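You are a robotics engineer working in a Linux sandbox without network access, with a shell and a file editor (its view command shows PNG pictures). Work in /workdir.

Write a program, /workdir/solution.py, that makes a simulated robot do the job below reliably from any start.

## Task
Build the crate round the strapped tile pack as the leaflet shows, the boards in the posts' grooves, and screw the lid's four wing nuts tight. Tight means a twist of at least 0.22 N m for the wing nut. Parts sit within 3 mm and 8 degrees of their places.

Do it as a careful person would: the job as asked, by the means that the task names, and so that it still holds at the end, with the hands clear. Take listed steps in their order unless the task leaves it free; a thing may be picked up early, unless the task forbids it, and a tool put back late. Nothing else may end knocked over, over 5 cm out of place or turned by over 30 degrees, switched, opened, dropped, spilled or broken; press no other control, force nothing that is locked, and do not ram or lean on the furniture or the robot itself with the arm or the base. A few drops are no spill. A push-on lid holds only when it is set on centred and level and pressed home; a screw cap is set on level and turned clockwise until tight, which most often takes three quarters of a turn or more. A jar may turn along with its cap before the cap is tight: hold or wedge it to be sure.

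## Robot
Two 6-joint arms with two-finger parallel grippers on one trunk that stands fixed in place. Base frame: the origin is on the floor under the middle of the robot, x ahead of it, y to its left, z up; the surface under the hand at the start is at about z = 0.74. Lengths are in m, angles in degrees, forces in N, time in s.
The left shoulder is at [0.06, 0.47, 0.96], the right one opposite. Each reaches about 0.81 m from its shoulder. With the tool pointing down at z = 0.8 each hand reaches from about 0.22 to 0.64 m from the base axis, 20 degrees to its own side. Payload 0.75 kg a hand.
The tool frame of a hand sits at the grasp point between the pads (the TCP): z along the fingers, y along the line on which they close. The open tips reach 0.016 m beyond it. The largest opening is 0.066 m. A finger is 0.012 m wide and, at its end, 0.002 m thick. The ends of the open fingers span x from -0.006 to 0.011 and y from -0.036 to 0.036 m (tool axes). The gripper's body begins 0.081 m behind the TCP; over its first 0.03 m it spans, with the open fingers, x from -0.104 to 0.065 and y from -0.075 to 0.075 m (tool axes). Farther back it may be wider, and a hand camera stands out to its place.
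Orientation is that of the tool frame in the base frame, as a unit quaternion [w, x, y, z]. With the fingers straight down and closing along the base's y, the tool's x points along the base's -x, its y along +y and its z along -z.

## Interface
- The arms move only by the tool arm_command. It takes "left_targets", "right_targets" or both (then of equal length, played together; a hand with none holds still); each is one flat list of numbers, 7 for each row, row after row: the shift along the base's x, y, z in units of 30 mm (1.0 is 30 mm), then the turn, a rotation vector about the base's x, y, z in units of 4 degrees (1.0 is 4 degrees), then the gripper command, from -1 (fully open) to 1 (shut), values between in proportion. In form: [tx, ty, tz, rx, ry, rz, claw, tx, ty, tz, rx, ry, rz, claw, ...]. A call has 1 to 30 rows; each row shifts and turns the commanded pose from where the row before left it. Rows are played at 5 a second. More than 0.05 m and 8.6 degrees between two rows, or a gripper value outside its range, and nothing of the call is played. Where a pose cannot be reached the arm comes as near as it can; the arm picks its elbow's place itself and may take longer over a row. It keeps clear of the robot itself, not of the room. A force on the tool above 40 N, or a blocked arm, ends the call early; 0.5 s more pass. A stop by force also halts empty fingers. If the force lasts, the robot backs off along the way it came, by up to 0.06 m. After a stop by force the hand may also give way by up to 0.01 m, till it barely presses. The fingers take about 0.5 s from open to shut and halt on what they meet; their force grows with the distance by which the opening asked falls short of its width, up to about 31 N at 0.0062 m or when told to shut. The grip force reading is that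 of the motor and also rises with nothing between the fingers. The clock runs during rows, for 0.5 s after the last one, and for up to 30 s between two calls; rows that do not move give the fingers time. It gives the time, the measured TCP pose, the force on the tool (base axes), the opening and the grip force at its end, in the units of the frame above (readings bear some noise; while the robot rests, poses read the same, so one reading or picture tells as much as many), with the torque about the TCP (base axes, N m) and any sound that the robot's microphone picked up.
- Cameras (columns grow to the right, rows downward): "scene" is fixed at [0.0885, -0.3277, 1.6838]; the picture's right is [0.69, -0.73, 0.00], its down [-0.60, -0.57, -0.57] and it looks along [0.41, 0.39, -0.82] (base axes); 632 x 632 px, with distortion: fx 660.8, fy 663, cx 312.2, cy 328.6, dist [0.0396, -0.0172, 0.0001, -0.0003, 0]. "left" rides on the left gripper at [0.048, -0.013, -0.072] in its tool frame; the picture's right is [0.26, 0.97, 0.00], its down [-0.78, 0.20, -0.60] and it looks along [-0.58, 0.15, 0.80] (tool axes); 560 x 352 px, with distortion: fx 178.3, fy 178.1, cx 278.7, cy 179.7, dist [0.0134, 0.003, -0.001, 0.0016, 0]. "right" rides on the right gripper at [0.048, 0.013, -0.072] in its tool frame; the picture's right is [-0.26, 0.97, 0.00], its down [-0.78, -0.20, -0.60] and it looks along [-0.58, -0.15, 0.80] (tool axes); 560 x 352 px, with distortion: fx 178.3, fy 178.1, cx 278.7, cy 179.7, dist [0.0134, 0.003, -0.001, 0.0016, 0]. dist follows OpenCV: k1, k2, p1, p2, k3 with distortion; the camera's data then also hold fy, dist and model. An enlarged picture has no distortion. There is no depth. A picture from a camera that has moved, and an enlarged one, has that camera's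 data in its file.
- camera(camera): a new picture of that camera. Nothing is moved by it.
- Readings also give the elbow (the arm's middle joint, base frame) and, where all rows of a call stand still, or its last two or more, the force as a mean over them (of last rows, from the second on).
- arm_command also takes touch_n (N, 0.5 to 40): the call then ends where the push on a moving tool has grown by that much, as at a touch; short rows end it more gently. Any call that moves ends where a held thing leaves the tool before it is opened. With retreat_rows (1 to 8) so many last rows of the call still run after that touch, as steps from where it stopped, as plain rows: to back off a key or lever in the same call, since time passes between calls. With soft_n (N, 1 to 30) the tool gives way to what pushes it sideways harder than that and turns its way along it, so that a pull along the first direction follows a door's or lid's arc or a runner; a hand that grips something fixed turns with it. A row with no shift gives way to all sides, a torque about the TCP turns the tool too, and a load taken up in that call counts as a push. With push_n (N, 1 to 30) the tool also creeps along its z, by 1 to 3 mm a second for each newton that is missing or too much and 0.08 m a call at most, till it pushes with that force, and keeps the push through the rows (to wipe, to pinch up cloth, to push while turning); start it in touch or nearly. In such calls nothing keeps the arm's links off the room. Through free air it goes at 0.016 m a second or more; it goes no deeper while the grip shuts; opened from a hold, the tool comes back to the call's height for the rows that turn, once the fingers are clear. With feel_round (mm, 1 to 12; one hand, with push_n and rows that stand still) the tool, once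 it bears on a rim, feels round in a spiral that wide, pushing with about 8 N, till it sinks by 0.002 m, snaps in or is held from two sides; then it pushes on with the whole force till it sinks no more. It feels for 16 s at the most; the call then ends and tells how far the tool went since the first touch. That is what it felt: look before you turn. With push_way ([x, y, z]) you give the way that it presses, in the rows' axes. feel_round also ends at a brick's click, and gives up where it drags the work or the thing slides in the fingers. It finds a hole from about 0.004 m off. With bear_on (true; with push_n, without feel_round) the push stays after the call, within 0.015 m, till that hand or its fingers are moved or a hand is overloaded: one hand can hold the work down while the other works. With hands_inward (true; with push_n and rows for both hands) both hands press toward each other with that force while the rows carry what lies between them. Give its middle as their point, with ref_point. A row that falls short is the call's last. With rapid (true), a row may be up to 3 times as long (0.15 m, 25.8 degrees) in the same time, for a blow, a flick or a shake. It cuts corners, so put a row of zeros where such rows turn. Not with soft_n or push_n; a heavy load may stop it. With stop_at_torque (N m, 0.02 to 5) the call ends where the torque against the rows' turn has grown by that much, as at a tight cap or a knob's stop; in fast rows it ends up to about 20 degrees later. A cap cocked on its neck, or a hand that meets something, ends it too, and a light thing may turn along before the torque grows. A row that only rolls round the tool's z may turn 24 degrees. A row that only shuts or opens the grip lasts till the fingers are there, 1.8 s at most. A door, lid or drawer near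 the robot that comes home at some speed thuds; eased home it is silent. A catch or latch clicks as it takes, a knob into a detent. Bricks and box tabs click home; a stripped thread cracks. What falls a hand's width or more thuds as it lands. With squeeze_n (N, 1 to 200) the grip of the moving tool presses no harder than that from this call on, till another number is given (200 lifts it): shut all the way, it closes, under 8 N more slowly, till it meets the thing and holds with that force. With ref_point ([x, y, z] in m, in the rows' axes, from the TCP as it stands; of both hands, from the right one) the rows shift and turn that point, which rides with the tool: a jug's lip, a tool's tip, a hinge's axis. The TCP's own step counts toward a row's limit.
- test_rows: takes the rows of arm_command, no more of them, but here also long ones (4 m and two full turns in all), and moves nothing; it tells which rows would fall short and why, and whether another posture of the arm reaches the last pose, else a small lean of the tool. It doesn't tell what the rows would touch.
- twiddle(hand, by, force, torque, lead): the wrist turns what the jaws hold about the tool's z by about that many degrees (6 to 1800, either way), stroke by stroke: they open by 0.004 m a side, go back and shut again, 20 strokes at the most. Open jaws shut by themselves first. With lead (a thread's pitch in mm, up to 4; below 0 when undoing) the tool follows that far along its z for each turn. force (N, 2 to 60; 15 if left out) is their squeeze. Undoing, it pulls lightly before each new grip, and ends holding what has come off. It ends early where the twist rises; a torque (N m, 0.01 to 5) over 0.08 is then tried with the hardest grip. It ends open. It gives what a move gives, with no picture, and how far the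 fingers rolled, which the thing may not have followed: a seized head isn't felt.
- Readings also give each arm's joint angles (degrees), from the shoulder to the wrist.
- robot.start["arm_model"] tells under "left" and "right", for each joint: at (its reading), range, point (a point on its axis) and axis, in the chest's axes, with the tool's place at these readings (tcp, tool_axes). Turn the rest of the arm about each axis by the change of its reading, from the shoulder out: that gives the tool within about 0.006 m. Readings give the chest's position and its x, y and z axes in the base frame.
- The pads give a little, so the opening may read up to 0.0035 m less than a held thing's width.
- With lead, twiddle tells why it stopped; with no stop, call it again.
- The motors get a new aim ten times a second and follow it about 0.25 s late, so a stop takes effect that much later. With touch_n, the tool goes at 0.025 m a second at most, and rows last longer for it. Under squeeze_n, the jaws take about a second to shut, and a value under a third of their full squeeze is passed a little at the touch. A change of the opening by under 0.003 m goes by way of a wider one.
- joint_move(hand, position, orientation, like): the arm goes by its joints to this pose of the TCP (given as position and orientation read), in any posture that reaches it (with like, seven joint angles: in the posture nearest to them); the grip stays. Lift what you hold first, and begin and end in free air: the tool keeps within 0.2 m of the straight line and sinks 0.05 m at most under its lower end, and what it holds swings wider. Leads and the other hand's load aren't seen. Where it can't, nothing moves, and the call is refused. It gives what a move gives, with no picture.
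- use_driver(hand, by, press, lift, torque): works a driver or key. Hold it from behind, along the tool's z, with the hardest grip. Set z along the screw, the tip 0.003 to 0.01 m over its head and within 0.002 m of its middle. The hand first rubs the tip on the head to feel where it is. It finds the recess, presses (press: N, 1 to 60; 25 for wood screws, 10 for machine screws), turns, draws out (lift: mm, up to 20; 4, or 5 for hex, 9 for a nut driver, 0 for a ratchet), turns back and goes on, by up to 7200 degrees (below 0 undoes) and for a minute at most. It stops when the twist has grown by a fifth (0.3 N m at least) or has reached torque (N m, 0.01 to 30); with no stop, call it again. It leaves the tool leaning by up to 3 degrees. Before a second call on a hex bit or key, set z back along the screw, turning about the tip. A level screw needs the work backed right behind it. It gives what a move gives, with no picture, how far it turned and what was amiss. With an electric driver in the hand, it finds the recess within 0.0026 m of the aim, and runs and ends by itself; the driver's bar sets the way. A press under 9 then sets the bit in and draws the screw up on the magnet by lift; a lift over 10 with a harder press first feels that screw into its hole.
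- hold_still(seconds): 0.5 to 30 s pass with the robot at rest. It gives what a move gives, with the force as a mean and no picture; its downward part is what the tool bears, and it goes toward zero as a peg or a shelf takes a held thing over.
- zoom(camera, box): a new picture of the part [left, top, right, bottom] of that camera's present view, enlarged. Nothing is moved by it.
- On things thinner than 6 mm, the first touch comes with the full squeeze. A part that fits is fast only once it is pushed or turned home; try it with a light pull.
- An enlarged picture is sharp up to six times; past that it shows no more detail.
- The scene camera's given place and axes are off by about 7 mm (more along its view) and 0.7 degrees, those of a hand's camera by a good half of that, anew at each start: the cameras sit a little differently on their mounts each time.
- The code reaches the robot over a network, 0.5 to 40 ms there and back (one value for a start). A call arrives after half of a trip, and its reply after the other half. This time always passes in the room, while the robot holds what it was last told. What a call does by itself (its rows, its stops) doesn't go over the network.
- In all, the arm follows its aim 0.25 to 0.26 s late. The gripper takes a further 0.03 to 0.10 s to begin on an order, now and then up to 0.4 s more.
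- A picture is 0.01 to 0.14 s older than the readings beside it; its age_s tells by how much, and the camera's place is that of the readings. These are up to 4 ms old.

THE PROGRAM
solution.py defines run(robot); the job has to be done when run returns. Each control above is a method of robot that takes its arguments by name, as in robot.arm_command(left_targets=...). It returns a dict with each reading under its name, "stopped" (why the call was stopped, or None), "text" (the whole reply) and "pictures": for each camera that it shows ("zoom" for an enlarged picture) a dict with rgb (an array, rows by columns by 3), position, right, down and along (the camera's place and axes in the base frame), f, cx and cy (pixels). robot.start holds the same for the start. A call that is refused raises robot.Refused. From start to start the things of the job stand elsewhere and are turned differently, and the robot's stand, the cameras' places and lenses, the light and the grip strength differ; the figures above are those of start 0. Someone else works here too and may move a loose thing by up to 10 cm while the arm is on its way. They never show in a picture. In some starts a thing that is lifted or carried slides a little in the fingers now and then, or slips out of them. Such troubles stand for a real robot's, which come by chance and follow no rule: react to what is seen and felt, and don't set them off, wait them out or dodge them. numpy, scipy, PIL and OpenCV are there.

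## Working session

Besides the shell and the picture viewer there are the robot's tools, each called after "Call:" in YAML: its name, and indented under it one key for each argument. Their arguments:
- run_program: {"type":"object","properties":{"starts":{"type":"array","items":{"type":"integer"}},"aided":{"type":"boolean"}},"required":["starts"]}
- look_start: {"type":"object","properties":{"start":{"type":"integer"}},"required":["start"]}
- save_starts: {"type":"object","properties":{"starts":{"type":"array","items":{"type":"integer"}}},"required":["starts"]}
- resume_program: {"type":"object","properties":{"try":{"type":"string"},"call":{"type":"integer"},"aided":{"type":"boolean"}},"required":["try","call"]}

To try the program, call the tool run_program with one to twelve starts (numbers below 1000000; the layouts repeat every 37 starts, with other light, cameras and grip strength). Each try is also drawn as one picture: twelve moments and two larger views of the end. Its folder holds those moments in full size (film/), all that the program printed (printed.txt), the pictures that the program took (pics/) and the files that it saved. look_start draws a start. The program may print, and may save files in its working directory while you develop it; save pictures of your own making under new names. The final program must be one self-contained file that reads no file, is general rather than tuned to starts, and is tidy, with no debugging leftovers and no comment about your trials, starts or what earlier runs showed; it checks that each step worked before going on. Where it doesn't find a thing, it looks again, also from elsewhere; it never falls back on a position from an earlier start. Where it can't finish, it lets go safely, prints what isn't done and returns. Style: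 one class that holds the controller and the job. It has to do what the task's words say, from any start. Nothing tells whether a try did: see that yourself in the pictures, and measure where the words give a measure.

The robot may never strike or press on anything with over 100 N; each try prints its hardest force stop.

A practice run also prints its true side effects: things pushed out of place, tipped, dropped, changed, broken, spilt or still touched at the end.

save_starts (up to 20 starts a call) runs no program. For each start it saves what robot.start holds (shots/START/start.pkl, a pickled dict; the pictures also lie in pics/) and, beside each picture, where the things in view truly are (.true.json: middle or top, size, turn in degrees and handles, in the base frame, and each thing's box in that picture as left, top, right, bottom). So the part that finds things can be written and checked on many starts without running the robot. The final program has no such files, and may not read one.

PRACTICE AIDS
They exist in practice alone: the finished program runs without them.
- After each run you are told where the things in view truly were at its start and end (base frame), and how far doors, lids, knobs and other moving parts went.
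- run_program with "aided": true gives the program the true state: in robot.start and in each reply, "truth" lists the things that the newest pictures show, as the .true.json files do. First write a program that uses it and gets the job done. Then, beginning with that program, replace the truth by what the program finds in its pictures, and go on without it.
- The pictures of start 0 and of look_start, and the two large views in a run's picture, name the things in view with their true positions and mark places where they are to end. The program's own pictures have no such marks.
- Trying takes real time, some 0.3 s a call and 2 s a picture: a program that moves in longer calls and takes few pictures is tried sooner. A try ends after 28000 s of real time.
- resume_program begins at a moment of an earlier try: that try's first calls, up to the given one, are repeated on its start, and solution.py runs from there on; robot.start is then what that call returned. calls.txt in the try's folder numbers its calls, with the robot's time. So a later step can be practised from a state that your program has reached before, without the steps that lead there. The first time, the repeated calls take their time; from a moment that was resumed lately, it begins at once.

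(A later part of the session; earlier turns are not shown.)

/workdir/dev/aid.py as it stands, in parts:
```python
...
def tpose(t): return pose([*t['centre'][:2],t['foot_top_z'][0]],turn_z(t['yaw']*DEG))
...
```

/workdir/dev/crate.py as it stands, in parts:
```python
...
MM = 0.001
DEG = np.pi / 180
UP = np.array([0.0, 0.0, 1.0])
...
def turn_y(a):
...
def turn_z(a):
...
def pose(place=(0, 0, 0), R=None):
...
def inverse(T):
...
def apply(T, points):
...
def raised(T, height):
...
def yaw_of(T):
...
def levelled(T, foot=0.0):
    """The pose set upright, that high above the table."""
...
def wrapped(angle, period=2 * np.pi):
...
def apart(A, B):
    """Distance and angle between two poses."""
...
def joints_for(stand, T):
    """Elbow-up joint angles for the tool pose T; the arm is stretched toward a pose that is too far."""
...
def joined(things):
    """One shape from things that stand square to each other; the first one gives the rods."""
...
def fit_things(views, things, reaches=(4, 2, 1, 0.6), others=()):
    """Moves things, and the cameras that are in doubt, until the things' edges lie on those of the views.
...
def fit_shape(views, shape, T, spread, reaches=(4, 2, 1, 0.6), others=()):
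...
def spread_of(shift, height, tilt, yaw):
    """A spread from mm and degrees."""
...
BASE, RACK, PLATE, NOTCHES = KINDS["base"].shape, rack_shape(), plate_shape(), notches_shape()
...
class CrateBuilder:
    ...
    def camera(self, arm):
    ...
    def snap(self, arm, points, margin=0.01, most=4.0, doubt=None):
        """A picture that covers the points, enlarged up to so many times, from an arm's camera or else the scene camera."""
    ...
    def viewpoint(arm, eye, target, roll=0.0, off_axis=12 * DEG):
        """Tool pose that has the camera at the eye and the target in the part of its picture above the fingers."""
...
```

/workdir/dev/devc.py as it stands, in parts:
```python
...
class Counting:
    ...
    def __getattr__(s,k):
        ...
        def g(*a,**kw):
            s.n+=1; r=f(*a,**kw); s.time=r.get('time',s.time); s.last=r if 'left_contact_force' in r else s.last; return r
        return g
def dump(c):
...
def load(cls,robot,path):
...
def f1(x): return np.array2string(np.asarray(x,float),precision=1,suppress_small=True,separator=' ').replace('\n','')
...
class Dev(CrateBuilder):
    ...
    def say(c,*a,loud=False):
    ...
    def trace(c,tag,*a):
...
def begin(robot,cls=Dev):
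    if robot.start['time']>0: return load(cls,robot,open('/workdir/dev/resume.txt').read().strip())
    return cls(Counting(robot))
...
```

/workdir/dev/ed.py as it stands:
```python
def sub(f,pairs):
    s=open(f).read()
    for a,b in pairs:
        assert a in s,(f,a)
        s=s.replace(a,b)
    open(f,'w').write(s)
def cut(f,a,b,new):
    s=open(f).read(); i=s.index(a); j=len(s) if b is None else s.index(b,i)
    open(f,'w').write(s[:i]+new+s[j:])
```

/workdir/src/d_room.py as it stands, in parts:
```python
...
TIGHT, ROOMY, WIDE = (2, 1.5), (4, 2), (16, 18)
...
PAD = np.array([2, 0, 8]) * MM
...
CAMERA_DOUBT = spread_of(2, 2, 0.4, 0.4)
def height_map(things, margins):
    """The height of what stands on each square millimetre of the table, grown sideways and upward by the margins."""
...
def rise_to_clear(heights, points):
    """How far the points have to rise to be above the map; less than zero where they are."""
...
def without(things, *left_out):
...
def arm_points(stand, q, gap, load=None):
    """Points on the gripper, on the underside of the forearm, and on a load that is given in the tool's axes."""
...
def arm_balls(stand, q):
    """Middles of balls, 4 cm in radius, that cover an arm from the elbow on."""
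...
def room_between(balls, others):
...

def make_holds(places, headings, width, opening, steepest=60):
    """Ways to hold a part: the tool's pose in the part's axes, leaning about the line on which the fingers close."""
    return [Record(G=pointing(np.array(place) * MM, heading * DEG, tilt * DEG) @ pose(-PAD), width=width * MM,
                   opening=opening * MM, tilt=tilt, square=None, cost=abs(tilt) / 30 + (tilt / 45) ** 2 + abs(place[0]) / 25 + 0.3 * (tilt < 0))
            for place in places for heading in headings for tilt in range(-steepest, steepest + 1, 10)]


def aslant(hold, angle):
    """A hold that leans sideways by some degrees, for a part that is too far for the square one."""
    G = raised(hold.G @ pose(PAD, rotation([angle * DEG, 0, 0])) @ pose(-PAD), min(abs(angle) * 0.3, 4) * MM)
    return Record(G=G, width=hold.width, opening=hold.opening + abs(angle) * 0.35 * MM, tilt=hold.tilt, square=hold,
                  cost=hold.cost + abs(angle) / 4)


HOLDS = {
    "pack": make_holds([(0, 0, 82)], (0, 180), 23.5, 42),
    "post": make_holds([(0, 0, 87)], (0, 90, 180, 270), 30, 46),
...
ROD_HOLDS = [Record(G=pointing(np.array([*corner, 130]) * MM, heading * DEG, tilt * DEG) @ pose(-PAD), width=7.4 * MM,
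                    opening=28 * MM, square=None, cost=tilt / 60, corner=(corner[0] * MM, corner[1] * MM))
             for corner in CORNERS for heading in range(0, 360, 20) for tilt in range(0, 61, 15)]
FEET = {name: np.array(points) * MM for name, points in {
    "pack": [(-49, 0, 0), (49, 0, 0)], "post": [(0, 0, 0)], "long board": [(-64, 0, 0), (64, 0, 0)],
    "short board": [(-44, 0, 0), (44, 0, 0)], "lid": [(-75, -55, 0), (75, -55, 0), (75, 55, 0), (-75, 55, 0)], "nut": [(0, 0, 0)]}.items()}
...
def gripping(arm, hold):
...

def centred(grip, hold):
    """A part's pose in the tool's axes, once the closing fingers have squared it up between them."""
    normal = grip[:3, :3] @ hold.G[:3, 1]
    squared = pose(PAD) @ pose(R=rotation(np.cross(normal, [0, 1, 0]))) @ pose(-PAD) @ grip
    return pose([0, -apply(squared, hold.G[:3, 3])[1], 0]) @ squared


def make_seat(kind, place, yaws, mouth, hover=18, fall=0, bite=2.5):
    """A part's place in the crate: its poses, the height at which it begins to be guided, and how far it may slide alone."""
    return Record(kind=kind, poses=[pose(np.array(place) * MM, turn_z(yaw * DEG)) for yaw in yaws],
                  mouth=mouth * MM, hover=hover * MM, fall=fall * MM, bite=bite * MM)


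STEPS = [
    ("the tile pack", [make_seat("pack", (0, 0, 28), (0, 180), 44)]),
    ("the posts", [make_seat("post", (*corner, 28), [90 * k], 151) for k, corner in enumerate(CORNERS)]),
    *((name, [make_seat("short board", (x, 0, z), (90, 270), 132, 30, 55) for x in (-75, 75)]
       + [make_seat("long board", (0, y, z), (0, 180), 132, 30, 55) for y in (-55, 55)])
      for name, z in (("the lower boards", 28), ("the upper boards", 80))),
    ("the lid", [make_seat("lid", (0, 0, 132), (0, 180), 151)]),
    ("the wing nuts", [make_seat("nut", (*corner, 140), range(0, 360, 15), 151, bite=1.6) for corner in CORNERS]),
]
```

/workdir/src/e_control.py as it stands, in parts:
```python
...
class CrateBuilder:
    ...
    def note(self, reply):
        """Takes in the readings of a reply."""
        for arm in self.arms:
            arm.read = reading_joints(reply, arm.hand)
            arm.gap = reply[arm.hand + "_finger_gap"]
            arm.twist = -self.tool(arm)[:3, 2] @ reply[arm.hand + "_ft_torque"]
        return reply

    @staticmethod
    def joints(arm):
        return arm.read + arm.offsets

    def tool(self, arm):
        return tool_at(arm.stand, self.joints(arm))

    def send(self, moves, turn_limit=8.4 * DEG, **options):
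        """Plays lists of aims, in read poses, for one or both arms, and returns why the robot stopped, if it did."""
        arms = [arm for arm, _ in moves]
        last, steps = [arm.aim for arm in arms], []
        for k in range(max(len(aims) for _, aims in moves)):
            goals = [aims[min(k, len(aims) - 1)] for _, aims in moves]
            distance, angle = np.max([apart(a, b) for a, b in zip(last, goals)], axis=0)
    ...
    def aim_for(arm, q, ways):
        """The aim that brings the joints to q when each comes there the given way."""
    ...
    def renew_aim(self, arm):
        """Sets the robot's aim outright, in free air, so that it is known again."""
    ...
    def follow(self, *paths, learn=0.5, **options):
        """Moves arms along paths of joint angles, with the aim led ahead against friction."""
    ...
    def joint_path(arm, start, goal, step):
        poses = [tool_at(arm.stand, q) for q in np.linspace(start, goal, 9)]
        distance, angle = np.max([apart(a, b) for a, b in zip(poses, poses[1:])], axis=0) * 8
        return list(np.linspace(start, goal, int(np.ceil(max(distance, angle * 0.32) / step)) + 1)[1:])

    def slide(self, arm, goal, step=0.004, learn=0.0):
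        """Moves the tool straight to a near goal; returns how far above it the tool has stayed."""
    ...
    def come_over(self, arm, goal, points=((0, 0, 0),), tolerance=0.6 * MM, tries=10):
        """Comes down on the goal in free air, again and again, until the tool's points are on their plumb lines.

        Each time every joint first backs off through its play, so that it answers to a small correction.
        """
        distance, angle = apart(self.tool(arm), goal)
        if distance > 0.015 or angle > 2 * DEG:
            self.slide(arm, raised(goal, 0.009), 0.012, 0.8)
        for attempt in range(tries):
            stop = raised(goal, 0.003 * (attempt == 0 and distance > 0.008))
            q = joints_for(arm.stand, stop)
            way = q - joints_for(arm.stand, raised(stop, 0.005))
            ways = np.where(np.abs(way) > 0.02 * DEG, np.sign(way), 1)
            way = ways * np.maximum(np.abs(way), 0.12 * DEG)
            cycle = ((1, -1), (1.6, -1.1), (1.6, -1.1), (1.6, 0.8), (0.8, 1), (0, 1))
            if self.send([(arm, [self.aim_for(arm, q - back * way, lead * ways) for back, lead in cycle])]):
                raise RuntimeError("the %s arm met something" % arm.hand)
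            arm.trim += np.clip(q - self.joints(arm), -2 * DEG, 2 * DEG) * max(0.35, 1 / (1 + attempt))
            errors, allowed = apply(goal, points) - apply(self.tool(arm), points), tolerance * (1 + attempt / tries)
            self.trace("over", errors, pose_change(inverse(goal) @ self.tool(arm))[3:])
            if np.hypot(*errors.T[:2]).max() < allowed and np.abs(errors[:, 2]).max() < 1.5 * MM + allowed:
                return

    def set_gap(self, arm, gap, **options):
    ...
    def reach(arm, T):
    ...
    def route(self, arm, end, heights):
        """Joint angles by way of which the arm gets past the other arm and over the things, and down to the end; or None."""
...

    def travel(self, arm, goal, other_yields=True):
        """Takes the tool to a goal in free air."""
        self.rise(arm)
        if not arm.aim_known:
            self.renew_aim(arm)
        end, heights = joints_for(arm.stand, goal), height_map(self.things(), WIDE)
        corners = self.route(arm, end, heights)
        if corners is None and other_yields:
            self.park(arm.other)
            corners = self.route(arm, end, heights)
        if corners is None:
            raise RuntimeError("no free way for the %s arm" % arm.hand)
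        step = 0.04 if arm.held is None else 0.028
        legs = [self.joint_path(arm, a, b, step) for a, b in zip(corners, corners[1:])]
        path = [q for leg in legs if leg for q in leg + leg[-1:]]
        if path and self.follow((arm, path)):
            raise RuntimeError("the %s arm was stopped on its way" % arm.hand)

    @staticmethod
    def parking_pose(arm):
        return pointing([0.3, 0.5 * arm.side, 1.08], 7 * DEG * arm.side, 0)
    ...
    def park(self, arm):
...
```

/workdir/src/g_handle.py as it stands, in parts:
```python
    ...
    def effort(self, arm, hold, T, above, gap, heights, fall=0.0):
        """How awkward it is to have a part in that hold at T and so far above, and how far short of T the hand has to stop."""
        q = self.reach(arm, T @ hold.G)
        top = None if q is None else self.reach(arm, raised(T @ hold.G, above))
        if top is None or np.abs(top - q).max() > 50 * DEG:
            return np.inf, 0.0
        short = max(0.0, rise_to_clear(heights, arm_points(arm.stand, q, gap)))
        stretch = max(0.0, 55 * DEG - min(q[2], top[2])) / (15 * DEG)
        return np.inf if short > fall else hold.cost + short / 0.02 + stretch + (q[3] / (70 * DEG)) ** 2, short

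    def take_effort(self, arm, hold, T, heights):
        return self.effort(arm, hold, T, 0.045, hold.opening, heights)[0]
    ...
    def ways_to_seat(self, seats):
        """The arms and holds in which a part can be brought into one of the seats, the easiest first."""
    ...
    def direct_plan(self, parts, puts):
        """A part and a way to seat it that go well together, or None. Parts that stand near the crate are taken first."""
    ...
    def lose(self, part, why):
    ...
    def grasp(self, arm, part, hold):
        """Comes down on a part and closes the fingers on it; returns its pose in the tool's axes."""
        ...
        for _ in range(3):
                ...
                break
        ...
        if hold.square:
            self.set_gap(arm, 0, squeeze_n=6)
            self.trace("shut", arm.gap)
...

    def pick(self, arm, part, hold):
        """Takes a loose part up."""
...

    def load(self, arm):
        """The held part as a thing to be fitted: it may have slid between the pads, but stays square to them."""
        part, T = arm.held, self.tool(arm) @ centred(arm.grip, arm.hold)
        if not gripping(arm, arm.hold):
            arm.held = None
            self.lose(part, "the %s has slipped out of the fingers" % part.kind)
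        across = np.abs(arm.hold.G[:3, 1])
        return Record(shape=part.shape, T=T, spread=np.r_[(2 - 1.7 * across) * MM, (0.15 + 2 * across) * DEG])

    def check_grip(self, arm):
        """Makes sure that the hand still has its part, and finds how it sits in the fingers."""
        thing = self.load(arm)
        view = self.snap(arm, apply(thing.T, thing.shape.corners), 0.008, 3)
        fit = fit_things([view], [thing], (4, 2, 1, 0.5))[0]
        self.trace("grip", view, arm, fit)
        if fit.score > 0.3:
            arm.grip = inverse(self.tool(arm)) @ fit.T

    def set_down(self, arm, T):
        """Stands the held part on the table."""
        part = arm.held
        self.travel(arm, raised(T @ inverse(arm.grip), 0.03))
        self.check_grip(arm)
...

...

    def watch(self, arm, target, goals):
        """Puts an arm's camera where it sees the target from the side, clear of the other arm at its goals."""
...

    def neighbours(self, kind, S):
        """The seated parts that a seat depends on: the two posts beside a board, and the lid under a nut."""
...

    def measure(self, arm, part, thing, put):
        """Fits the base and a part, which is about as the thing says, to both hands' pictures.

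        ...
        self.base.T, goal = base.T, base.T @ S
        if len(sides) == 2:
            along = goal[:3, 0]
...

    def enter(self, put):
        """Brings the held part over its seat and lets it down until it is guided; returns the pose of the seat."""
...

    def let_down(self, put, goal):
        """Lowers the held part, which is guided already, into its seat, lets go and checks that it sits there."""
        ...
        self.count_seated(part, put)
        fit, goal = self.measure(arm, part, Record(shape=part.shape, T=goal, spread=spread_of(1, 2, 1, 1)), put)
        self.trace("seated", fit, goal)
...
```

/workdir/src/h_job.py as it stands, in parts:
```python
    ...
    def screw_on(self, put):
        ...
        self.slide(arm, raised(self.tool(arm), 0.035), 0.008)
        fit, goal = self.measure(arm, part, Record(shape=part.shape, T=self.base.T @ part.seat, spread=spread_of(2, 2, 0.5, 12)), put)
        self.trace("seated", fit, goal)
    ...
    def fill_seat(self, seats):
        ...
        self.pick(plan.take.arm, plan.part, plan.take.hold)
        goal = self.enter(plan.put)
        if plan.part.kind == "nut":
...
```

```bash
cd /workdir; awk '/PLAN/{if(p)print p, "over",n,"meas",m; p=$0; n=0;m=0} /over/{n++} /measure/{m++} END{print p,n,m}' runs/034_start14/log.txt | cut -c1-150; grep -n "STATION" runs/034_start14/log.txt; sed -n 440,490p runs/034_start14/log.txt | cut -c1-170
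```

```text
130 163s PLAN pack left tilt 0 [ 0.  0. 28.] from [566.3 536.5] short 0 cost 2.5 over 57 meas 12
255 302s PLAN post left tilt 0 [-75. -55.  28.] from [324.7 266.7] short 0 cost 1.4 over 13 meas 4
302 356s PLAN post left tilt 0 [ 75. -55.  28.] from [384.7 362.2] short 0 cost 2.4 over 8 meas 4
343 401s PLAN post left tilt 0 [-75.  55.  28.] from [437.8 511.8] short 0 cost 2.5 over 9 meas 4
386 450s PLAN post left tilt 0 [75. 55. 28.] from [425.5 685.3] short 0 cost 3.2 over 11 meas 4
431 501s PLAN short board left tilt 10 [75.  0. 28.] from [357.8 -51.9] short 42 cost 5.4 over 18 meas 5
492 586s PLAN short board left tilt 20 [-75.   0.  28.] from [339.4 -90.2] short 45 cost 7.0 over 11 meas 4
542 658s PLAN long board left tilt 0 [ 0. 55. 28.] from [491.6 367.1] short 0 cost 2.5 over 12 meas 4
590 716s PLAN long board left tilt 0 [  0. -55.  28.] from [559.9 326.5] short 0 cost 2.5 over 10 meas 4
636 769s PLAN short board right tilt 20 [75.  0. 80.] from [ 325.1 -128.9] short 0 cost 5.5 over 11 meas 4
702 862s PLAN short board left tilt 0 [-75.   0.  80.] from [271.9 -49.2] short 0 cost 2.0 over 9 meas 4
750 921s PLAN long board left tilt 0 [ 0. 55. 80.] from [525.3 346.7] short 0 cost 2.5 over 19 meas 5
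808 984s PLAN long board left tilt 0 [  0. -55.  80.] from [594.4 306.5] short 0 cost 2.6 over 4 meas 4
848 1025s PLAN lid right tilt 30 [  0.   0. 132.] from [ 521.7 -131.3] short 0 cost 6.6 over 81 meas 12
995 1206s PLAN lid right tilt 30 [  0.   0. 132.] from [ 548.1 -123.5] short 0 cost 6.8 over 3 meas 2
1020 1236s PLAN lid right tilt 30 [  0.   0. 132.] from [ 544. -125.] short 0 cost 6.8 over 5 meas 2
1048 1271s PLAN lid right tilt 30 [  0.   0. 132.] from [ 546.8 -125.2] short 0 cost 6.8 3 2
33:108 126s STATION [567.9 116.9 -85.8] [327.9 126.9 -90.8] cost 3.5 [] [((-0.075, -0.055), '0.0'), ((0.075, -0.055), '0.9')] front 0.246
754 929s   over [[-0.7  0.1 -3.9]] [ 0.1 -0.   0.2]
755 931s   over [[0.6 2.3 0.3]] [-0.2  0.1 -0. ]
756 933s   over [[ 0.6 -0.6  1.6]] [-0.   0.1 -0.2]
757 933s refit long board [0.4 0.  0.1][-0.2 -0.3  0. ] 0.49/0.44/296
758 935s grasp [ 2.1  0.  -0.9]
759 936s shut 6.9
762 939s grip left [ 0.1  0.3 -1.3][-0.1 -0.8 -0. ] 0.55/0.00/123
766 945s grip left [-0.5  0.6 -0.5][ 0.1  0.1 -0. ] 0.39/0.00/124
770 945s measure [-0.2  0.2  0.4][-0.1  0.1 -0. ] 0.58/620 | [ 1.1 -0.3  2.1][-0.2  0.8 -0.1] 0.42/453 | [-0.2 -1.4  0.1][-0.1  0.3 -0.8] 0.53/488 | [ 0.   0.3 -0. ][-0. 
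770 945s align [[-0.  -4.8 29.2] [-0.1 -5.  25.9]]
772 949s   over [[-0.3  0.4 -2.2] [-0.3  0.4 -2.7]] [ 0.  -0.2  0. ]
773 950s   over [[ 0.8 -0.9 -1.3] [ 1.  -0.9 -1.3]] [ 0.1  0.  -0.1]
774 952s   over [[ 0.2 -0.8 -0.5] [ 0.6 -0.8 -0.1]] [ 0.1  0.2 -0.2]
775 954s   over [[ 1.5  0.7 -0.7] [ 1.9  0.7 -0.1]] [ 0.1  0.3 -0.2]
776 956s   over [[ 0.6  0.8  0.3] [ 0.8  0.8 -0.1]] [-0.2 -0.2 -0.1]
777 957s   over [[1.2 0.2 1.9] [1.5 0.2 1.7]] [-0.2 -0.1 -0.2]
778 959s   over [[-0.1 -2.  -1.4] [-0.4 -2.  -1.2]] [0.  0.1 0.1]
779 961s   over [[-0.5  0.3 -0.6] [-0.7  0.3 -0.1]] [0.  0.2 0.1]
783 961s measure [ 0.4 -0.1 -0.3][ 0.1 -0.   0. ] 0.56/567 | [-0.2 -0.1  0.1][-0.  -0.  -0.1] 0.50/563 | [0.6 0.7 0.1][ 0.1  0.3 -1. ] 0.52/331 | [-0.5  0.7 -0.1][-0.1  0
783 961s align [[ 0.6 -0.6  4.8] [ 0.6 -0.8  4.5]]
784 963s   over [[-0.4 -0.4  0.3] [-0.5 -0.4  0.5]] [0.1 0.1 0. ]
785 965s   over [[-0.7 -1.5 -0.7] [-0.8 -1.5 -0.7]] [-0.1  0.   0. ]
786 966s   over [[1.2 1.1 0.3] [0.9 1.1 0.5]] [0.  0.1 0.1]
787 968s   over [[-1.   1.  -1.1] [-0.2  1.  -1.3]] [-0.1 -0.1 -0.4]
788 970s   over [[-1.3  0.9 -0.3] [-0.8  0.9 -0.1]] [ 0.   0.1 -0.2]
789 972s   over [[ 1.4  1.6 -0.8] [ 1.4  1.6 -0.9]] [-0.2 -0.1  0. ]
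790 973s   over [[ 1.  -0.6  0.6] [ 1.  -0.6  0.8]] [0.  0.1 0. ]
791 975s   over [[-0.4 -0.3 -1.2] [-0.3 -0.3 -0.9]] [ 0.1  0.1 -0. ]
795 975s measure [-0.1 -0.2  0.2][-0. -0. -0.] 0.55/574 | [-0.  -0.1 -0. ][-0.  -0.  -0.1] 0.49/571 | [ 0.5 -0.8  0.2][ 0.   0.2 -0.7] 0.50/319 | [-0.1  0.8  0.2][-0.   0
795 975s align [[-0.3 -0.5  4.9] [-0.3 -0.3  4.8]]
800 977s measure [-0.1  0.  -0.6][0.  0.  0.1] 0.52/467 | [-0.1 -0.  -0.3][-0.1  0.  -0.1] 0.49/573 | [ 0.6 -0.3 -0.1][-0.   0.2 -0.3] 0.50/373 | [-0.   0.4 -0.5][-0.1  0
800 977s align [[-0.   0.3 -6. ] [-0.   0.2 -6.2]]
801 979s down [-0.8  1.1 -0.1]
802 981s down [-0.3  0.7  1.2]
808 984s measure [ 0.2 -0.1 -0. ][-0.   0.  -0.1] 0.42/664 | [ 0.9 -1.2 -0. ][-2.2 -0.4 -0. ] 0.46/801 | [ 0.3 -0.7 -0. ][-0.1  0.2 -1.2] 0.54/300 | [-0.3  0.9 -0. ][-0. 
808 984s seated [ 0.7 -1.5  0. ][-2.3 -0.4  0.2] 0.46
808 984s PLAN long board left tilt 0 [  0. -55.  80.] from [594.4 306.5] short 0 cost 2.6
811 992s refit long board [-0.5  1.4  0.4][-0.1  0.1 -0.1] 0.47/0.34/286
813 995s   over [[-0.3  1.1 -3.6]] [0.1 0.  0.2]
814 997s   over [[-0.7 -0.6  0.4]] [-0.2  0.1  0.1]
815 997s refit long board [0.2 0.1 0.2][-0.1  0.1 -0.1] 0.45/0.43/271
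816 999s grasp [-0.5 -1.2 -0.6]
817 1000s shut 6.8
820 1003s grip left [-0.2 -0.4 -1.1][-0.3 -0.5 -0. ] 0.47/0.00/117
824 1011s grip left [ 0.8  0.1 -2.8][ 0.  -0.3 -0.1] 0.44/0.00/116
828 1011s measure [0.1 0.1 0.6][ 0.  -0.2  0. ] 0.54/1024 | [-0.6  0.1 -0.1][ 0.1  0.7 -0.2] 0.46/523 | [-0.8  0.1  0.3][ 0.1 -0.2  0.1] 0.64/436 | [0.2 0.8 0. ][-0.1 -0.
828 1011s align [[ 5.6  1.4 19.4] [ 5.6  1.  20.5]]
830 1014s   over [[-1.5  0.2 -4.6] [-1.1  0.2 -4.1]] [-0.1 -0.2 -0.2]
831 1016s   over [[-0.1  0.3 -0.6] [ 0.   0.3 -0.5]] [ 0.1 -0.1 -0.1]
835 1016s measure [-0.4  0.1 -0.1][-0.   0.2 -0. ] 0.54/953 | [ 0.2  0.1 -0.2][ 0.1 -0.1 -0.2] 0.48/612 | [-0.6  0.1  0.1][ 0.1 -0.   0.1] 0.65/393 | [-0.1 -0.4 -0.3][-0.
835 1016s align [[ 0.1 -0.2  4.7] [ 0.1  0.   4.2]]
```

```bash
cd /workdir; cat > /tmp/e1.py <<'EOF'
import sys; sys.path.insert(0,'/workdir/dev')
from ed import *
sub('src/d_room.py',[
('def make_holds(places, headings, width, opening, steepest=60):','def make_holds(places, headings, width, opening, heavy=False):'),
('''                   opening=opening * MM, tilt=tilt, square=None, cost=abs(tilt) / 30 + (tilt / 45) ** 2 + abs(place[0]) / 25 + 0.3 * (tilt < 0))
            for place in places for heading in headings for tilt in range(-steepest, steepest + 1, 10)]''',
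'''                   opening=opening * MM, tilt=tilt, heavy=heavy, square=None,
                   cost=abs(tilt) / 30 + (tilt / 45) ** 2 + abs(place[0]) / 25 + 0.3 * (tilt < 0))
            for place in places for heading in headings for tilt in range(-60, 61, 10)]'''),
('''tilt=hold.tilt, square=hold,
                  cost''','''tilt=hold.tilt, heavy=hold.heavy,
                  square=hold, cost'''),
('(0, 180), 23.5, 42),','(0, 180), 23.5, 42, heavy=True),'),
('opening=28 * MM, square=None,','opening=28 * MM, heavy=False, square=None,'),
('''def make_seat(kind, place, yaws, mouth, hover=18, fall=0, bite=2.5):
    """A part's place in the crate: its poses, the height at which it begins to be guided, and how far it may slide alone."""''',
'''def make_seat(kind, place, yaws, mouth, play, hover=18, fall=0, bite=2.5):
    """A part's place in the crate, in mm.

    mouth is the height at which the part begins to be guided, bite how far below that it surely is, play how far off it
    may come to the mouth, and fall how far it may slide down by itself.
    """'''),
('mouth=mouth * MM, hover','mouth=mouth * MM, play=play * MM, hover'),
('(0, 180), 44)','(0, 180), 44, 1.3)'),('[90 * k], 151)','[90 * k], 151, 0.9)'),('132, 30, 55)','132, 1.0, 30, 55)'),
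('(0, 180), 151)','(0, 180), 151, 1.0)'),('151, bite=1.6)','151, 0.8, bite=1.6)'),
])
sub('src/e_control.py',[
('''        return list(np.linspace(start, goal, int(np.ceil(max(distance, angle * 0.32) / step)) + 1)[1:])''',
'''        return list(np.linspace(start, goal, int(np.ceil(max(distance, angle * 0.32, abs(goal - start)[2] * 0.25) / step)) + 1)[1:])'''),
('''for back, lead in cycle])]):
                raise RuntimeError("the %s arm met something" % arm.hand)
''','''for back, lead in cycle])]):
                if not burdened(arm):
                    raise RuntimeError("the %s arm met something" % arm.hand)
                self.renew_aim(arm)
                continue
'''),
])
cut('src/e_control.py','    def travel(','    @staticmethod\n    def parking_pose','''    def travel(self, arm, goal, other_yields=True):
        """Takes the tool to a goal in free air. A heavy load can set off the force stop, so with one it goes on, more slowly."""
        for step in (0.018, 0.014, 0.01, 0.01, 0.01) if burdened(arm) else (0.028 if arm.held else 0.04,):
            self.rise(arm)
            if not arm.aim_known:
                self.renew_aim(arm)
            end, heights = joints_for(arm.stand, goal), height_map(self.things(), WIDE)
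            corners = self.route(arm, end, heights)
            if corners is None and other_yields:
                self.park(arm.other)
                corners = self.route(arm, end, heights)
            if corners is None:
                raise RuntimeError("no free way for the %s arm" % arm.hand)
            legs = [self.joint_path(arm, a, b, step) for a, b in zip(corners, corners[1:])]
            path = [q for leg in legs if leg for q in leg + leg[-1:]]
            if not path or not self.follow((arm, path)):
                return
        raise RuntimeError("the %s arm was stopped on its way" % arm.hand)

''')
sub('src/d_room.py',[('''def centred(grip''','''def burdened(arm):
    return arm.held is not None and arm.hold.heavy


def centred(grip''')])
sub('src/g_handle.py',[
('''(15 * DEG)
''','''(15 * DEG)
        if hold.heavy:
            stretch += max(0.0, 70 * DEG - joints_for(arm.stand, raised(T @ hold.G, 0.13))[2]) / (8 * DEG)
'''),
('''            self.set_gap(arm, 0, squeeze_n=6)''','''            self.set_gap(arm, 0, squeeze_n=200 if hold.heavy else 6)'''),
])
cut('src/g_handle.py','    def load(self, arm):','    def set_down(','''    def load(self, arm):
        """The held part as a thing to be fitted: it may have slid between the pads, but stays square to them."""
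        part, T = arm.held, self.tool(arm) @ centred(arm.grip, arm.hold)
        if not gripping(arm, arm.hold):
            arm.held = None
            self.lose(part, "the %s has slipped out of the fingers" % part.kind)
        across = np.abs(arm.hold.G[:3, 1])
        return Record(shape=part.shape, T=T, spread=np.r_[(2 - 1.7 * across) * MM, (0.15 + 2 * across) * DEG])

    def check_grip(self, arm):
        """Makes sure that the hand still has its part and finds how far that has sunk or swung; returns the picture."""
        thing, pads = self.load(arm), self.tool(arm) @ pose(PAD)
        view = self.snap(arm, apply(thing.T, thing.shape.corners), 0.015, 3)
        fits = [fit_shape([view], thing.shape, raised(pads @ pose(R=turn_y(swing * DEG)) @ inverse(pads) @ thing.T, -sink * MM),
                          thing.spread, (4, 2, 1, 0.5)) for sink in (0, 6, 12) for swing in (0, -6, 6, -12, 12)]
        fit = max(fits, key=lambda fit: fit.score + 0.06 * (fit is fits[0]))
        self.trace("grip", view, arm, fit)
        if fit.score > 0.3:
            arm.grip = inverse(self.tool(arm)) @ fit.T
        return view

''')
cut('src/g_handle.py','    def watch(','    def neighbours(','''    def watch(self, arm, put, goals):
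        """Puts an arm's camera where it sees a seat from the side, clear of the other arm at its goals."""
        heights, lid = height_map(self.things(), WIDE), put.seat.kind == "lid"
        target = apply(self.base.T, [*put.S[:2, 3], put.seat.mouth - 0.055 * lid])
        busy = np.vstack([arm_balls(arm.other.stand, joints_for(arm.other.stand, goal)) for goal in goals])
        for distance, rise, swing in itertools.product((0.27, 0.33, 0.4)[lid:], (20, 28, 38, 48)[not lid:], (100, 85, 115, 130, 70)):
            way = turn_z(swing * DEG * arm.side)[:, 0] * np.cos(rise * DEG) + UP * np.sin(rise * DEG)
            goal = self.viewpoint(arm, target + distance * way, target, off_axis=20 * DEG)
            q = self.reach(arm, goal)
            if (q is not None and room_between(arm_balls(arm.stand, q), busy) > 0.04
                    and rise_to_clear(heights, arm_points(arm.stand, q, arm.gap)) < -0.01):
                if apart(self.tool(arm), goal)[0] > 0.025:
                    self.travel(arm, goal)
                return
        raise RuntimeError("the %s arm finds no place to watch from" % arm.hand)

''')
cut('src/g_handle.py','    def measure(','        if len(sides) == 2:','''    def measure(self, put, part, thing=None):
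        """Fits the crate and a part to both hands' pictures. The part is held, or else about as the thing says.

        Returns the part's fit and the pose of its seat; that of a board is taken from the grooves of the posts.
        """
        arm, S, near, start = put.arm, put.S, self.neighbours(part.kind, put.S), levelled(self.base.T)
        views = [self.snap(arm, apply(thing.T, part.shape.corners), 0.015, 3) if thing else self.check_grip(arm)]
        thing = thing or self.load(arm)
        opening = apply(start @ raised(S, put.seat.mouth - S[2, 3]), part.shape.corners * [1, 1, 0])
        whole, own = apply(start, BASE.corners), np.vstack([apply(thing.T, part.shape.corners), opening])
        views += [self.snap(arm.other, whole, 0.01, 6, CAMERA_DOUBT), self.snap(arm.other, own, 0.012, 6, CAMERA_DOUBT)]
        if part.kind == "lid":
            tips = sorted(apply(start, BASE.rods[:, [0, 1, 3]]), key=lambda tip: np.linalg.norm(tip - views[1].camera[:3, 3]))
            views += [self.snap(arm.other, [tip], 0.03, 6, CAMERA_DOUBT) for tip in tips[:2]]
        else:
            views.append(self.snap(arm, whole, 0.0, 3))
        posts = [other for other in self.seated if other.kind == "post" and part.kind in ("lid", "nut")]
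        things = [Record(shape=self.crate_shape(posts), T=start, spread=spread_of(3, 1, 0.3, 2)), thing]
        things += [Record(shape=other.shape, T=start @ other.seat, spread=spread_of(2, 1, 0.5, 2)) for other in near]
        others = [Record(shape=other.shape, T=start @ other.seat) for other in without(self.seated, part, *near, *posts)]
        others += self.fixtures + without(self.loose, part)
        base, fit, *sides = fit_things(views, things, (4, 2, 1, 0.6, 0.4), others)
        self.trace("measure", [base, fit, *sides], things, others, views, arm)
        if base.score < 0.35:
            raise RuntimeError("the crate is not where it was")
        self.base.T, goal = levelled(base.T @ pose(UP * put.seat.mouth)), base.T @ S
''')
sub('src/g_handle.py',[
('''    def neighbours(''','''    @staticmethod
    def crate_shape(parts):
        """The base with the given seated parts on it."""
        return joined([Record(shape=BASE, T=pose()), *(Record(shape=part.shape, T=part.seat) for part in parts)])

    def neighbours('''),
('self.measure(arm, part, Record(shape=part.shape, T=goal, spread=spread_of(1, 2, 1, 1)), put)','self.measure(put, part, Record(shape=part.shape, T=goal, spread=spread_of(1, 2, 1, 1)))'),
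])
sub('src/h_job.py',[('self.measure(arm, part, Record(shape=part.shape, T=self.base.T @ part.seat, spread=spread_of(2, 2, 0.5, 12)), put)','self.measure(put, part, Record(shape=part.shape, T=self.base.T @ part.seat, spread=spread_of(2, 2, 0.5, 12)))')])
cut('src/g_handle.py','    def enter(','    def let_down(','''    def jiggle(self, arm, T, radius, twist):
        """Presses the held part toward the pose T while it circles and twists a little, to find its way in."""
        circling = [T @ pose(radius * min(k / 16, 1) * turn_z(k * np.pi / 4)[:, 0], turn_z(twist * np.sin(k * np.pi / 6))) for k in range(1, 25)]
        self.follow((arm, [joints_for(arm.stand, P @ inverse(arm.grip)) for P in [*circling, T]]), learn=0)

    def approach(self, put):
        """Brings the held part high over its seat, where the other hand watches it."""
        arm, T = put.arm, self.base.T @ put.S @ inverse(put.arm.grip)
        goals = [raised(T, put.seat.mouth - put.S[2, 3] + put.seat.hover), raised(T, put.short)]
        self.watch(arm.other, put, goals + [goals[1] @ pose(R=turn_z(k * np.pi / 4)) for k in range(8) if put.seat.kind == "nut"])
        self.travel(arm, goals[0], other_yields=False)

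    def enter(self, put):
        """Lines the held part up with its seat and lets it down until it is guided; returns the pose of the seat."""
        arm, part, entry = put.arm, put.arm.held, put.seat.mouth - put.S[2, 3]
        feet, presses = FEET[part.kind], 0
        for attempt in range(18):
            fit, goal = self.measure(put, part)
            arm.grip = inverse(self.tool(arm)) @ fit.T
            errors = apply(inverse(raised(goal, entry)) @ fit.T, feet) - feet
            self.trace("align", errors)
            if errors[:, 2].max() < -put.seat.bite:
                return goal
            if presses == 2:
                self.slide(arm, raised(self.tool(arm), 0.008 - errors[:, 2].min()), 0.004)
                presses = 0
            elif presses:
                self.jiggle(arm, raised(goal, entry - 0.006), 2 * MM, 1 * DEG)
                presses = 2
            elif errors[:, 2].max() < 8 * MM and np.hypot(*errors.T[:2]).max() < put.seat.play * (1 + attempt / 8):
                self.slide(arm, raised(goal, entry - 0.006) @ inverse(arm.grip), 0.003)
                presses = 1
            else:
                self.come_over(arm, raised(goal, entry + 0.005) @ inverse(arm.grip), apply(arm.grip, feet), 0.55 * put.seat.play, 7)
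        raise RuntimeError("the %s does not go in" % part.kind)

''')
sub('src/h_job.py',[('''        goal = self.enter(plan.put)''','''        self.approach(plan.put)
        goal = self.enter(plan.put)''')])
sub('dev/devc.py',[("self.last","self.last")] if 0 else [("s.last=r if 'left_contact_force' in r else s.last; return r","s.last=r if 'left_contact_force' in r else s.last; s.truth=r.get('truth') or getattr(s,'truth',None); return r")])
EOF
python3 /tmp/e1.py && sh src/build.sh
cat > solution.py <<'EOF'
import sys; sys.path.insert(0,'/workdir/dev')
from devc import *
def truth_err(c):
    c.robot.camera(camera='scene'); t={x['name']:x for x in c.robot.truth}
    if 'crate lid' not in t or 'crate base' not in t: return str(list(t))
    B,L=tpose(t['crate base']),tpose(t['crate lid'])
    if abs(wrapped(yaw_of(B)-yaw_of(c.base.T)))>1.5: B=B@pose(R=turn_z(np.pi))
    M=inverse(B)@L
    return 'TRUE lid '+f1(M[:3,3]/MM)+' yaw %.2f'%(wrapped(yaw_of(M),np.pi)/DEG)+' base '+f1([*B[:2,3]/MM,yaw_of(B)/DEG])
def run(robot):
    c=begin(robot); c.keep=True
    seats=STEPS[4][1]; parts=[p for p in c.loose if p.kind=='lid']
    plan=c.direct_plan(parts,c.ways_to_seat(seats)); put=plan.put; arm=put.arm; part=plan.part
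    c.pick(arm,part,plan.take.hold); c.approach(put); dump(c); c.say('AT',c.robot.n,loud=True)
    feet=FEET['lid']; entry=0.019
    def meas(tag):
        fit,goal=c.measure(put,part); arm.grip=inverse(c.tool(arm))@fit.T
        e=apply(inverse(raised(goal,entry))@fit.T,feet)-feet; M=inverse(goal@inverse(put.S))@fit.T
        c.say(tag,'mine',f1(M[:3,3]/MM),'yaw %.2f'%(wrapped(yaw_of(M),np.pi)/DEG),'z',f1(e[:,2]/MM),truth_err(c),'F',f1(c.robot.last[arm.hand+'_contact_force']),loud=True)
        return goal,e
    goal,e=meas('start')
    for k,(dx,dy,da) in enumerate([(0,0,0),(2,0,0),(0,2,0),(0,0,1.2),(-2,-1.5,-0.5),(2,0,0),(0,2,0),(0,0,1.2)]):
        G=goal@pose([dx*MM,dy*MM,0],turn_z(da*DEG))
        c.come_over(arm,raised(G,entry+0.006)@inverse(arm.grip),apply(arm.grip,feet),0.7*MM,5)
        goal,e=meas('over %d'%k)
        G=goal@pose([dx*MM,dy*MM,0],turn_z(da*DEG))
        c.slide(arm,raised(G,entry-0.006)@inverse(arm.grip),0.003)
        goal,e=meas('pressed')
        if e[:,2].max()>-2.5*MM:
            if k<5: c.jiggle(arm,raised(G,entry-0.006),2.5*MM,1*DEG)
            else:
                r=c.note(c.robot.arm_command(**{arm.hand+'_targets':[0,0,0,0,0,0,1.0]*3},push_n=8,feel_round=4,push_way=[0,0,-1]))
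                c.say(r['stopped'],r['text'][:400].split('left_position')[0],loud=True)
                arm.aim,arm.aim_known=c.aim_for(arm,c.joints(arm),0),False
            goal,e=meas('jiggled')
        c.slide(arm,raised(c.tool(arm),0.012-e[:,2].min()),0.004)
        if not arm.aim_known: c.renew_aim(arm)
        goal,e=meas('lifted')
EOF
echo /workdir/runs/034_start14/ck/848.pkl > dev/resume.txt
```

```text
(no output)
```

Call:
resume_program:
  try: "034_start14"
  call: 848
  aided: true

```text
start 14: the program ran to its end; ended at 1201 s after 280 calls; force stops 2, the hardest at 54 N; side effects: cr post2 on the floor; cr lid is still touched; picture: runs/041_start14/film.png
truly, at the start (base frame, m): crate base middle [0.556, 0.111, 0.815], turned 94.0 degrees; strapped tile pack middle [0.558, 0.531, 0.79], turned -30.0 degrees; grooved post middle [0.374, 0.357, 0.792], turned -50.0 degrees; grooved post middle [0.429, 0.507, 0.792], turned 178.0 degrees; grooved post middle [0.313, 0.263, 0.792], turned 11.0 degrees; grooved post middle [0.419, 0.68, 0.792], turned 14.0 degrees; long side board middle [0.481, 0.362, 0.774], turned -121.0 degrees; long side board middle [0.515, 0.341, 0.774], turned -121.0 degrees; long side board middle [0.549, 0.321, 0.774], turned -121.0 degrees; long side board middle [0.584, 0.3, 0.774], turned -121.0 degrees; short side board middle [0.297, -0.166, 0.774], turned -23.0 degrees; short side board middle [0.313, -0.13, 0.774], turned -23.0 degrees; short side board middle [0.329, -0.093, 0.774], turned -23.0 degrees; short side board middle [0.344, -0.056, 0.774], turned -23.0 degrees; crate lid middle [0.509, -0.136, 0.756], turned -1.0 degrees; wing nut middle [0.704, -0.268, 0.75], turned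 -20.0 degrees
truly, at the end (base frame, m): crate base middle [0.321, 0.112, 0.815], turned 90.0 degrees; strapped tile pack middle [0.321, 0.117, 0.825], turned 89.0 degrees; grooved post middle [0.374, 0.357, 0.792], turned -50.0 degrees; grooved post middle [0.429, 0.507, 0.792], turned 178.0 degrees; grooved post middle [-0.552, 0.21, 0.015], turned 33.0 degrees; grooved post middle [0.419, 0.68, 0.792], turned 14.0 degrees; long side board middle [0.481, 0.362, 0.774], turned -121.0 degrees; long side board middle [0.517, 0.339, 0.774], turned -121.0 degrees; long side board middle [0.55, 0.321, 0.774], turned -121.0 degrees; long side board middle [0.584, 0.3, 0.774], turned -121.0 degrees; short side board middle [0.261, -0.052, 0.766], turned 90.0 degrees; short side board middle [0.319, 0.052, 0.793], turned 179.0 degrees; short side board middle [0.325, -0.099, 0.774], turned -23.0 degrees; short side board middle [0.341, -0.062, 0.774], turned -23.0 degrees; crate lid middle [0.32, 0.115, 0.918], turned 90.0 degrees; wing nut middle [0.704, -0.268, 0.75], turned -20.0 degrees
-91.] F [-3.8 -5.4  6.6]
1023 1113s jiggled mine [  0.2   3.1 152. ] yaw -0.78 z [1.3 1.2 0.7 0.8] TRUE lid [  2.9   7.1 151. ] yaw -1.00 base [319. 114. -91.] F [10.9 18.3 -2.3]
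1030 1115s lifted mine [  2.4   2.4 159.5] yaw -0.67 z [9.4 7.9 7.6 9.1] TRUE lid [  4.9   7.1 158. ] yaw -1.00 base [319. 114. -91.] F [  1.4   2.8 -10.4]
1041 1124s over 5 mine [ -2.6  -0.6 155. ] yaw -0.19 z [3.6 4.3 4.4 3.7] TRUE lid [  0.9   4.  153. ] yaw 0.00 base [319. 114. -91.] F [3.1 4.3 5.2]
1048 1126s pressed mine [ -3.4   0.3 152. ] yaw 0.16 z [1.3 1.  0.6 1. ] TRUE lid [ -0.1   5.  151. ] yaw 0.00 base [319. 114. -91.] F [ 6.9 10.9 10.4]
1049 1143s None time: 1142.9

1055 1143s jiggled mine [ -4.2  -0.  151.8] yaw 0.16 z [1.2 0.5 0.5 1.1] TRUE lid [ -1.1   3.  151. ] yaw -1.00 base [321. 114. -91.] F [-4.7  0.3 15.4]
1063 1145s lifted mine [ -5.4   2.  159.3] yaw -0.13 z [7.3 9.6 9.2 6.9] TRUE lid [ -3.1   4.9 157. ] yaw -1.00 base [321. 114. -91.] F [ -8.8 -13.5  -4.2]
1074 1154s over 6 mine [ -0.1  -1.5 157.2] yaw 0.07 z [6.2 6.  6.1 6.3] TRUE lid [  2.   2. 156.] yaw -1.00 base [321. 114. -91.] F [ 1.1 -0.1  4.7]
1081 1156s pressed mine [ -2.4  -1.9 150.7] yaw -0.03 z [-1.2  0.8  0.6 -1.4] TRUE lid [ -0.   2. 148.] yaw 0.00 base [321. 114. -91.] F [-0.1 -1.6  7.3]
1082 1170s stopped in row 3 (right hand): it sank and bears again, or is held from two sides; the commanded pose is now the measured one time: 1169.5

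1088 1170s jiggled mine [ -3.1  -2.1 142.1] yaw 0.31 z [ -5.3 -12.  -12.6  -5.8] TRUE lid [ -0.   1. 136.] yaw 0.00 base [322. 116. -91.] F [-1.8 -3.3 -0.9]
1096 1173s lifted mine [ -2.6  -4.1 155.7] yaw 0.36 z [9.1 0.5 0.3 8.9] TRUE lid [  0.  -1. 149.] yaw 0.00 base [322. 114. -91.] F [ 2.8  4.4 -0.2]
1106 1179s over 7 mine [  0.    0.3 157.1] yaw 0.95 z [6.1 6.3 6.  5.8] TRUE lid [  2.9   4.1 155. ] yaw 1.00 base [322. 114. -91.] F [1.7 2.  4.4]
1113 1181s pressed mine [ -1.2   1.1 152.6] yaw 0.94 z [1.7 1.8 1.6 1.5] TRUE lid [  2.9   4.1 151. ] yaw 1.00 base [322. 114. -91.] F [-10.6 -14.7   6.4]
1114 1197s stopped in row 3 (right hand): it sank and bears again, or is held from two sides; the commanded pose is now the measured one time: 1197.1

1120 1197s jiggled mine [ -3.4  -4.8 137.4] yaw 0.91 z [ -1.4 -26.1 -25.8  -1.1] TRUE lid [ -3.   -1.1 121. ] yaw 0.00 base [322. 114. -91.] F [ 9.2 11.1  4.8]
1128 1201s lifted mine [ -2.   -5.4 163.6] yaw 0.82 z [25.4 -1.7 -0.2 26.9] TRUE lid [ -3.  -1. 145.] yaw 0.00 base [321. 112. -90.] F [-4.7 -4.8 -3.3]
```

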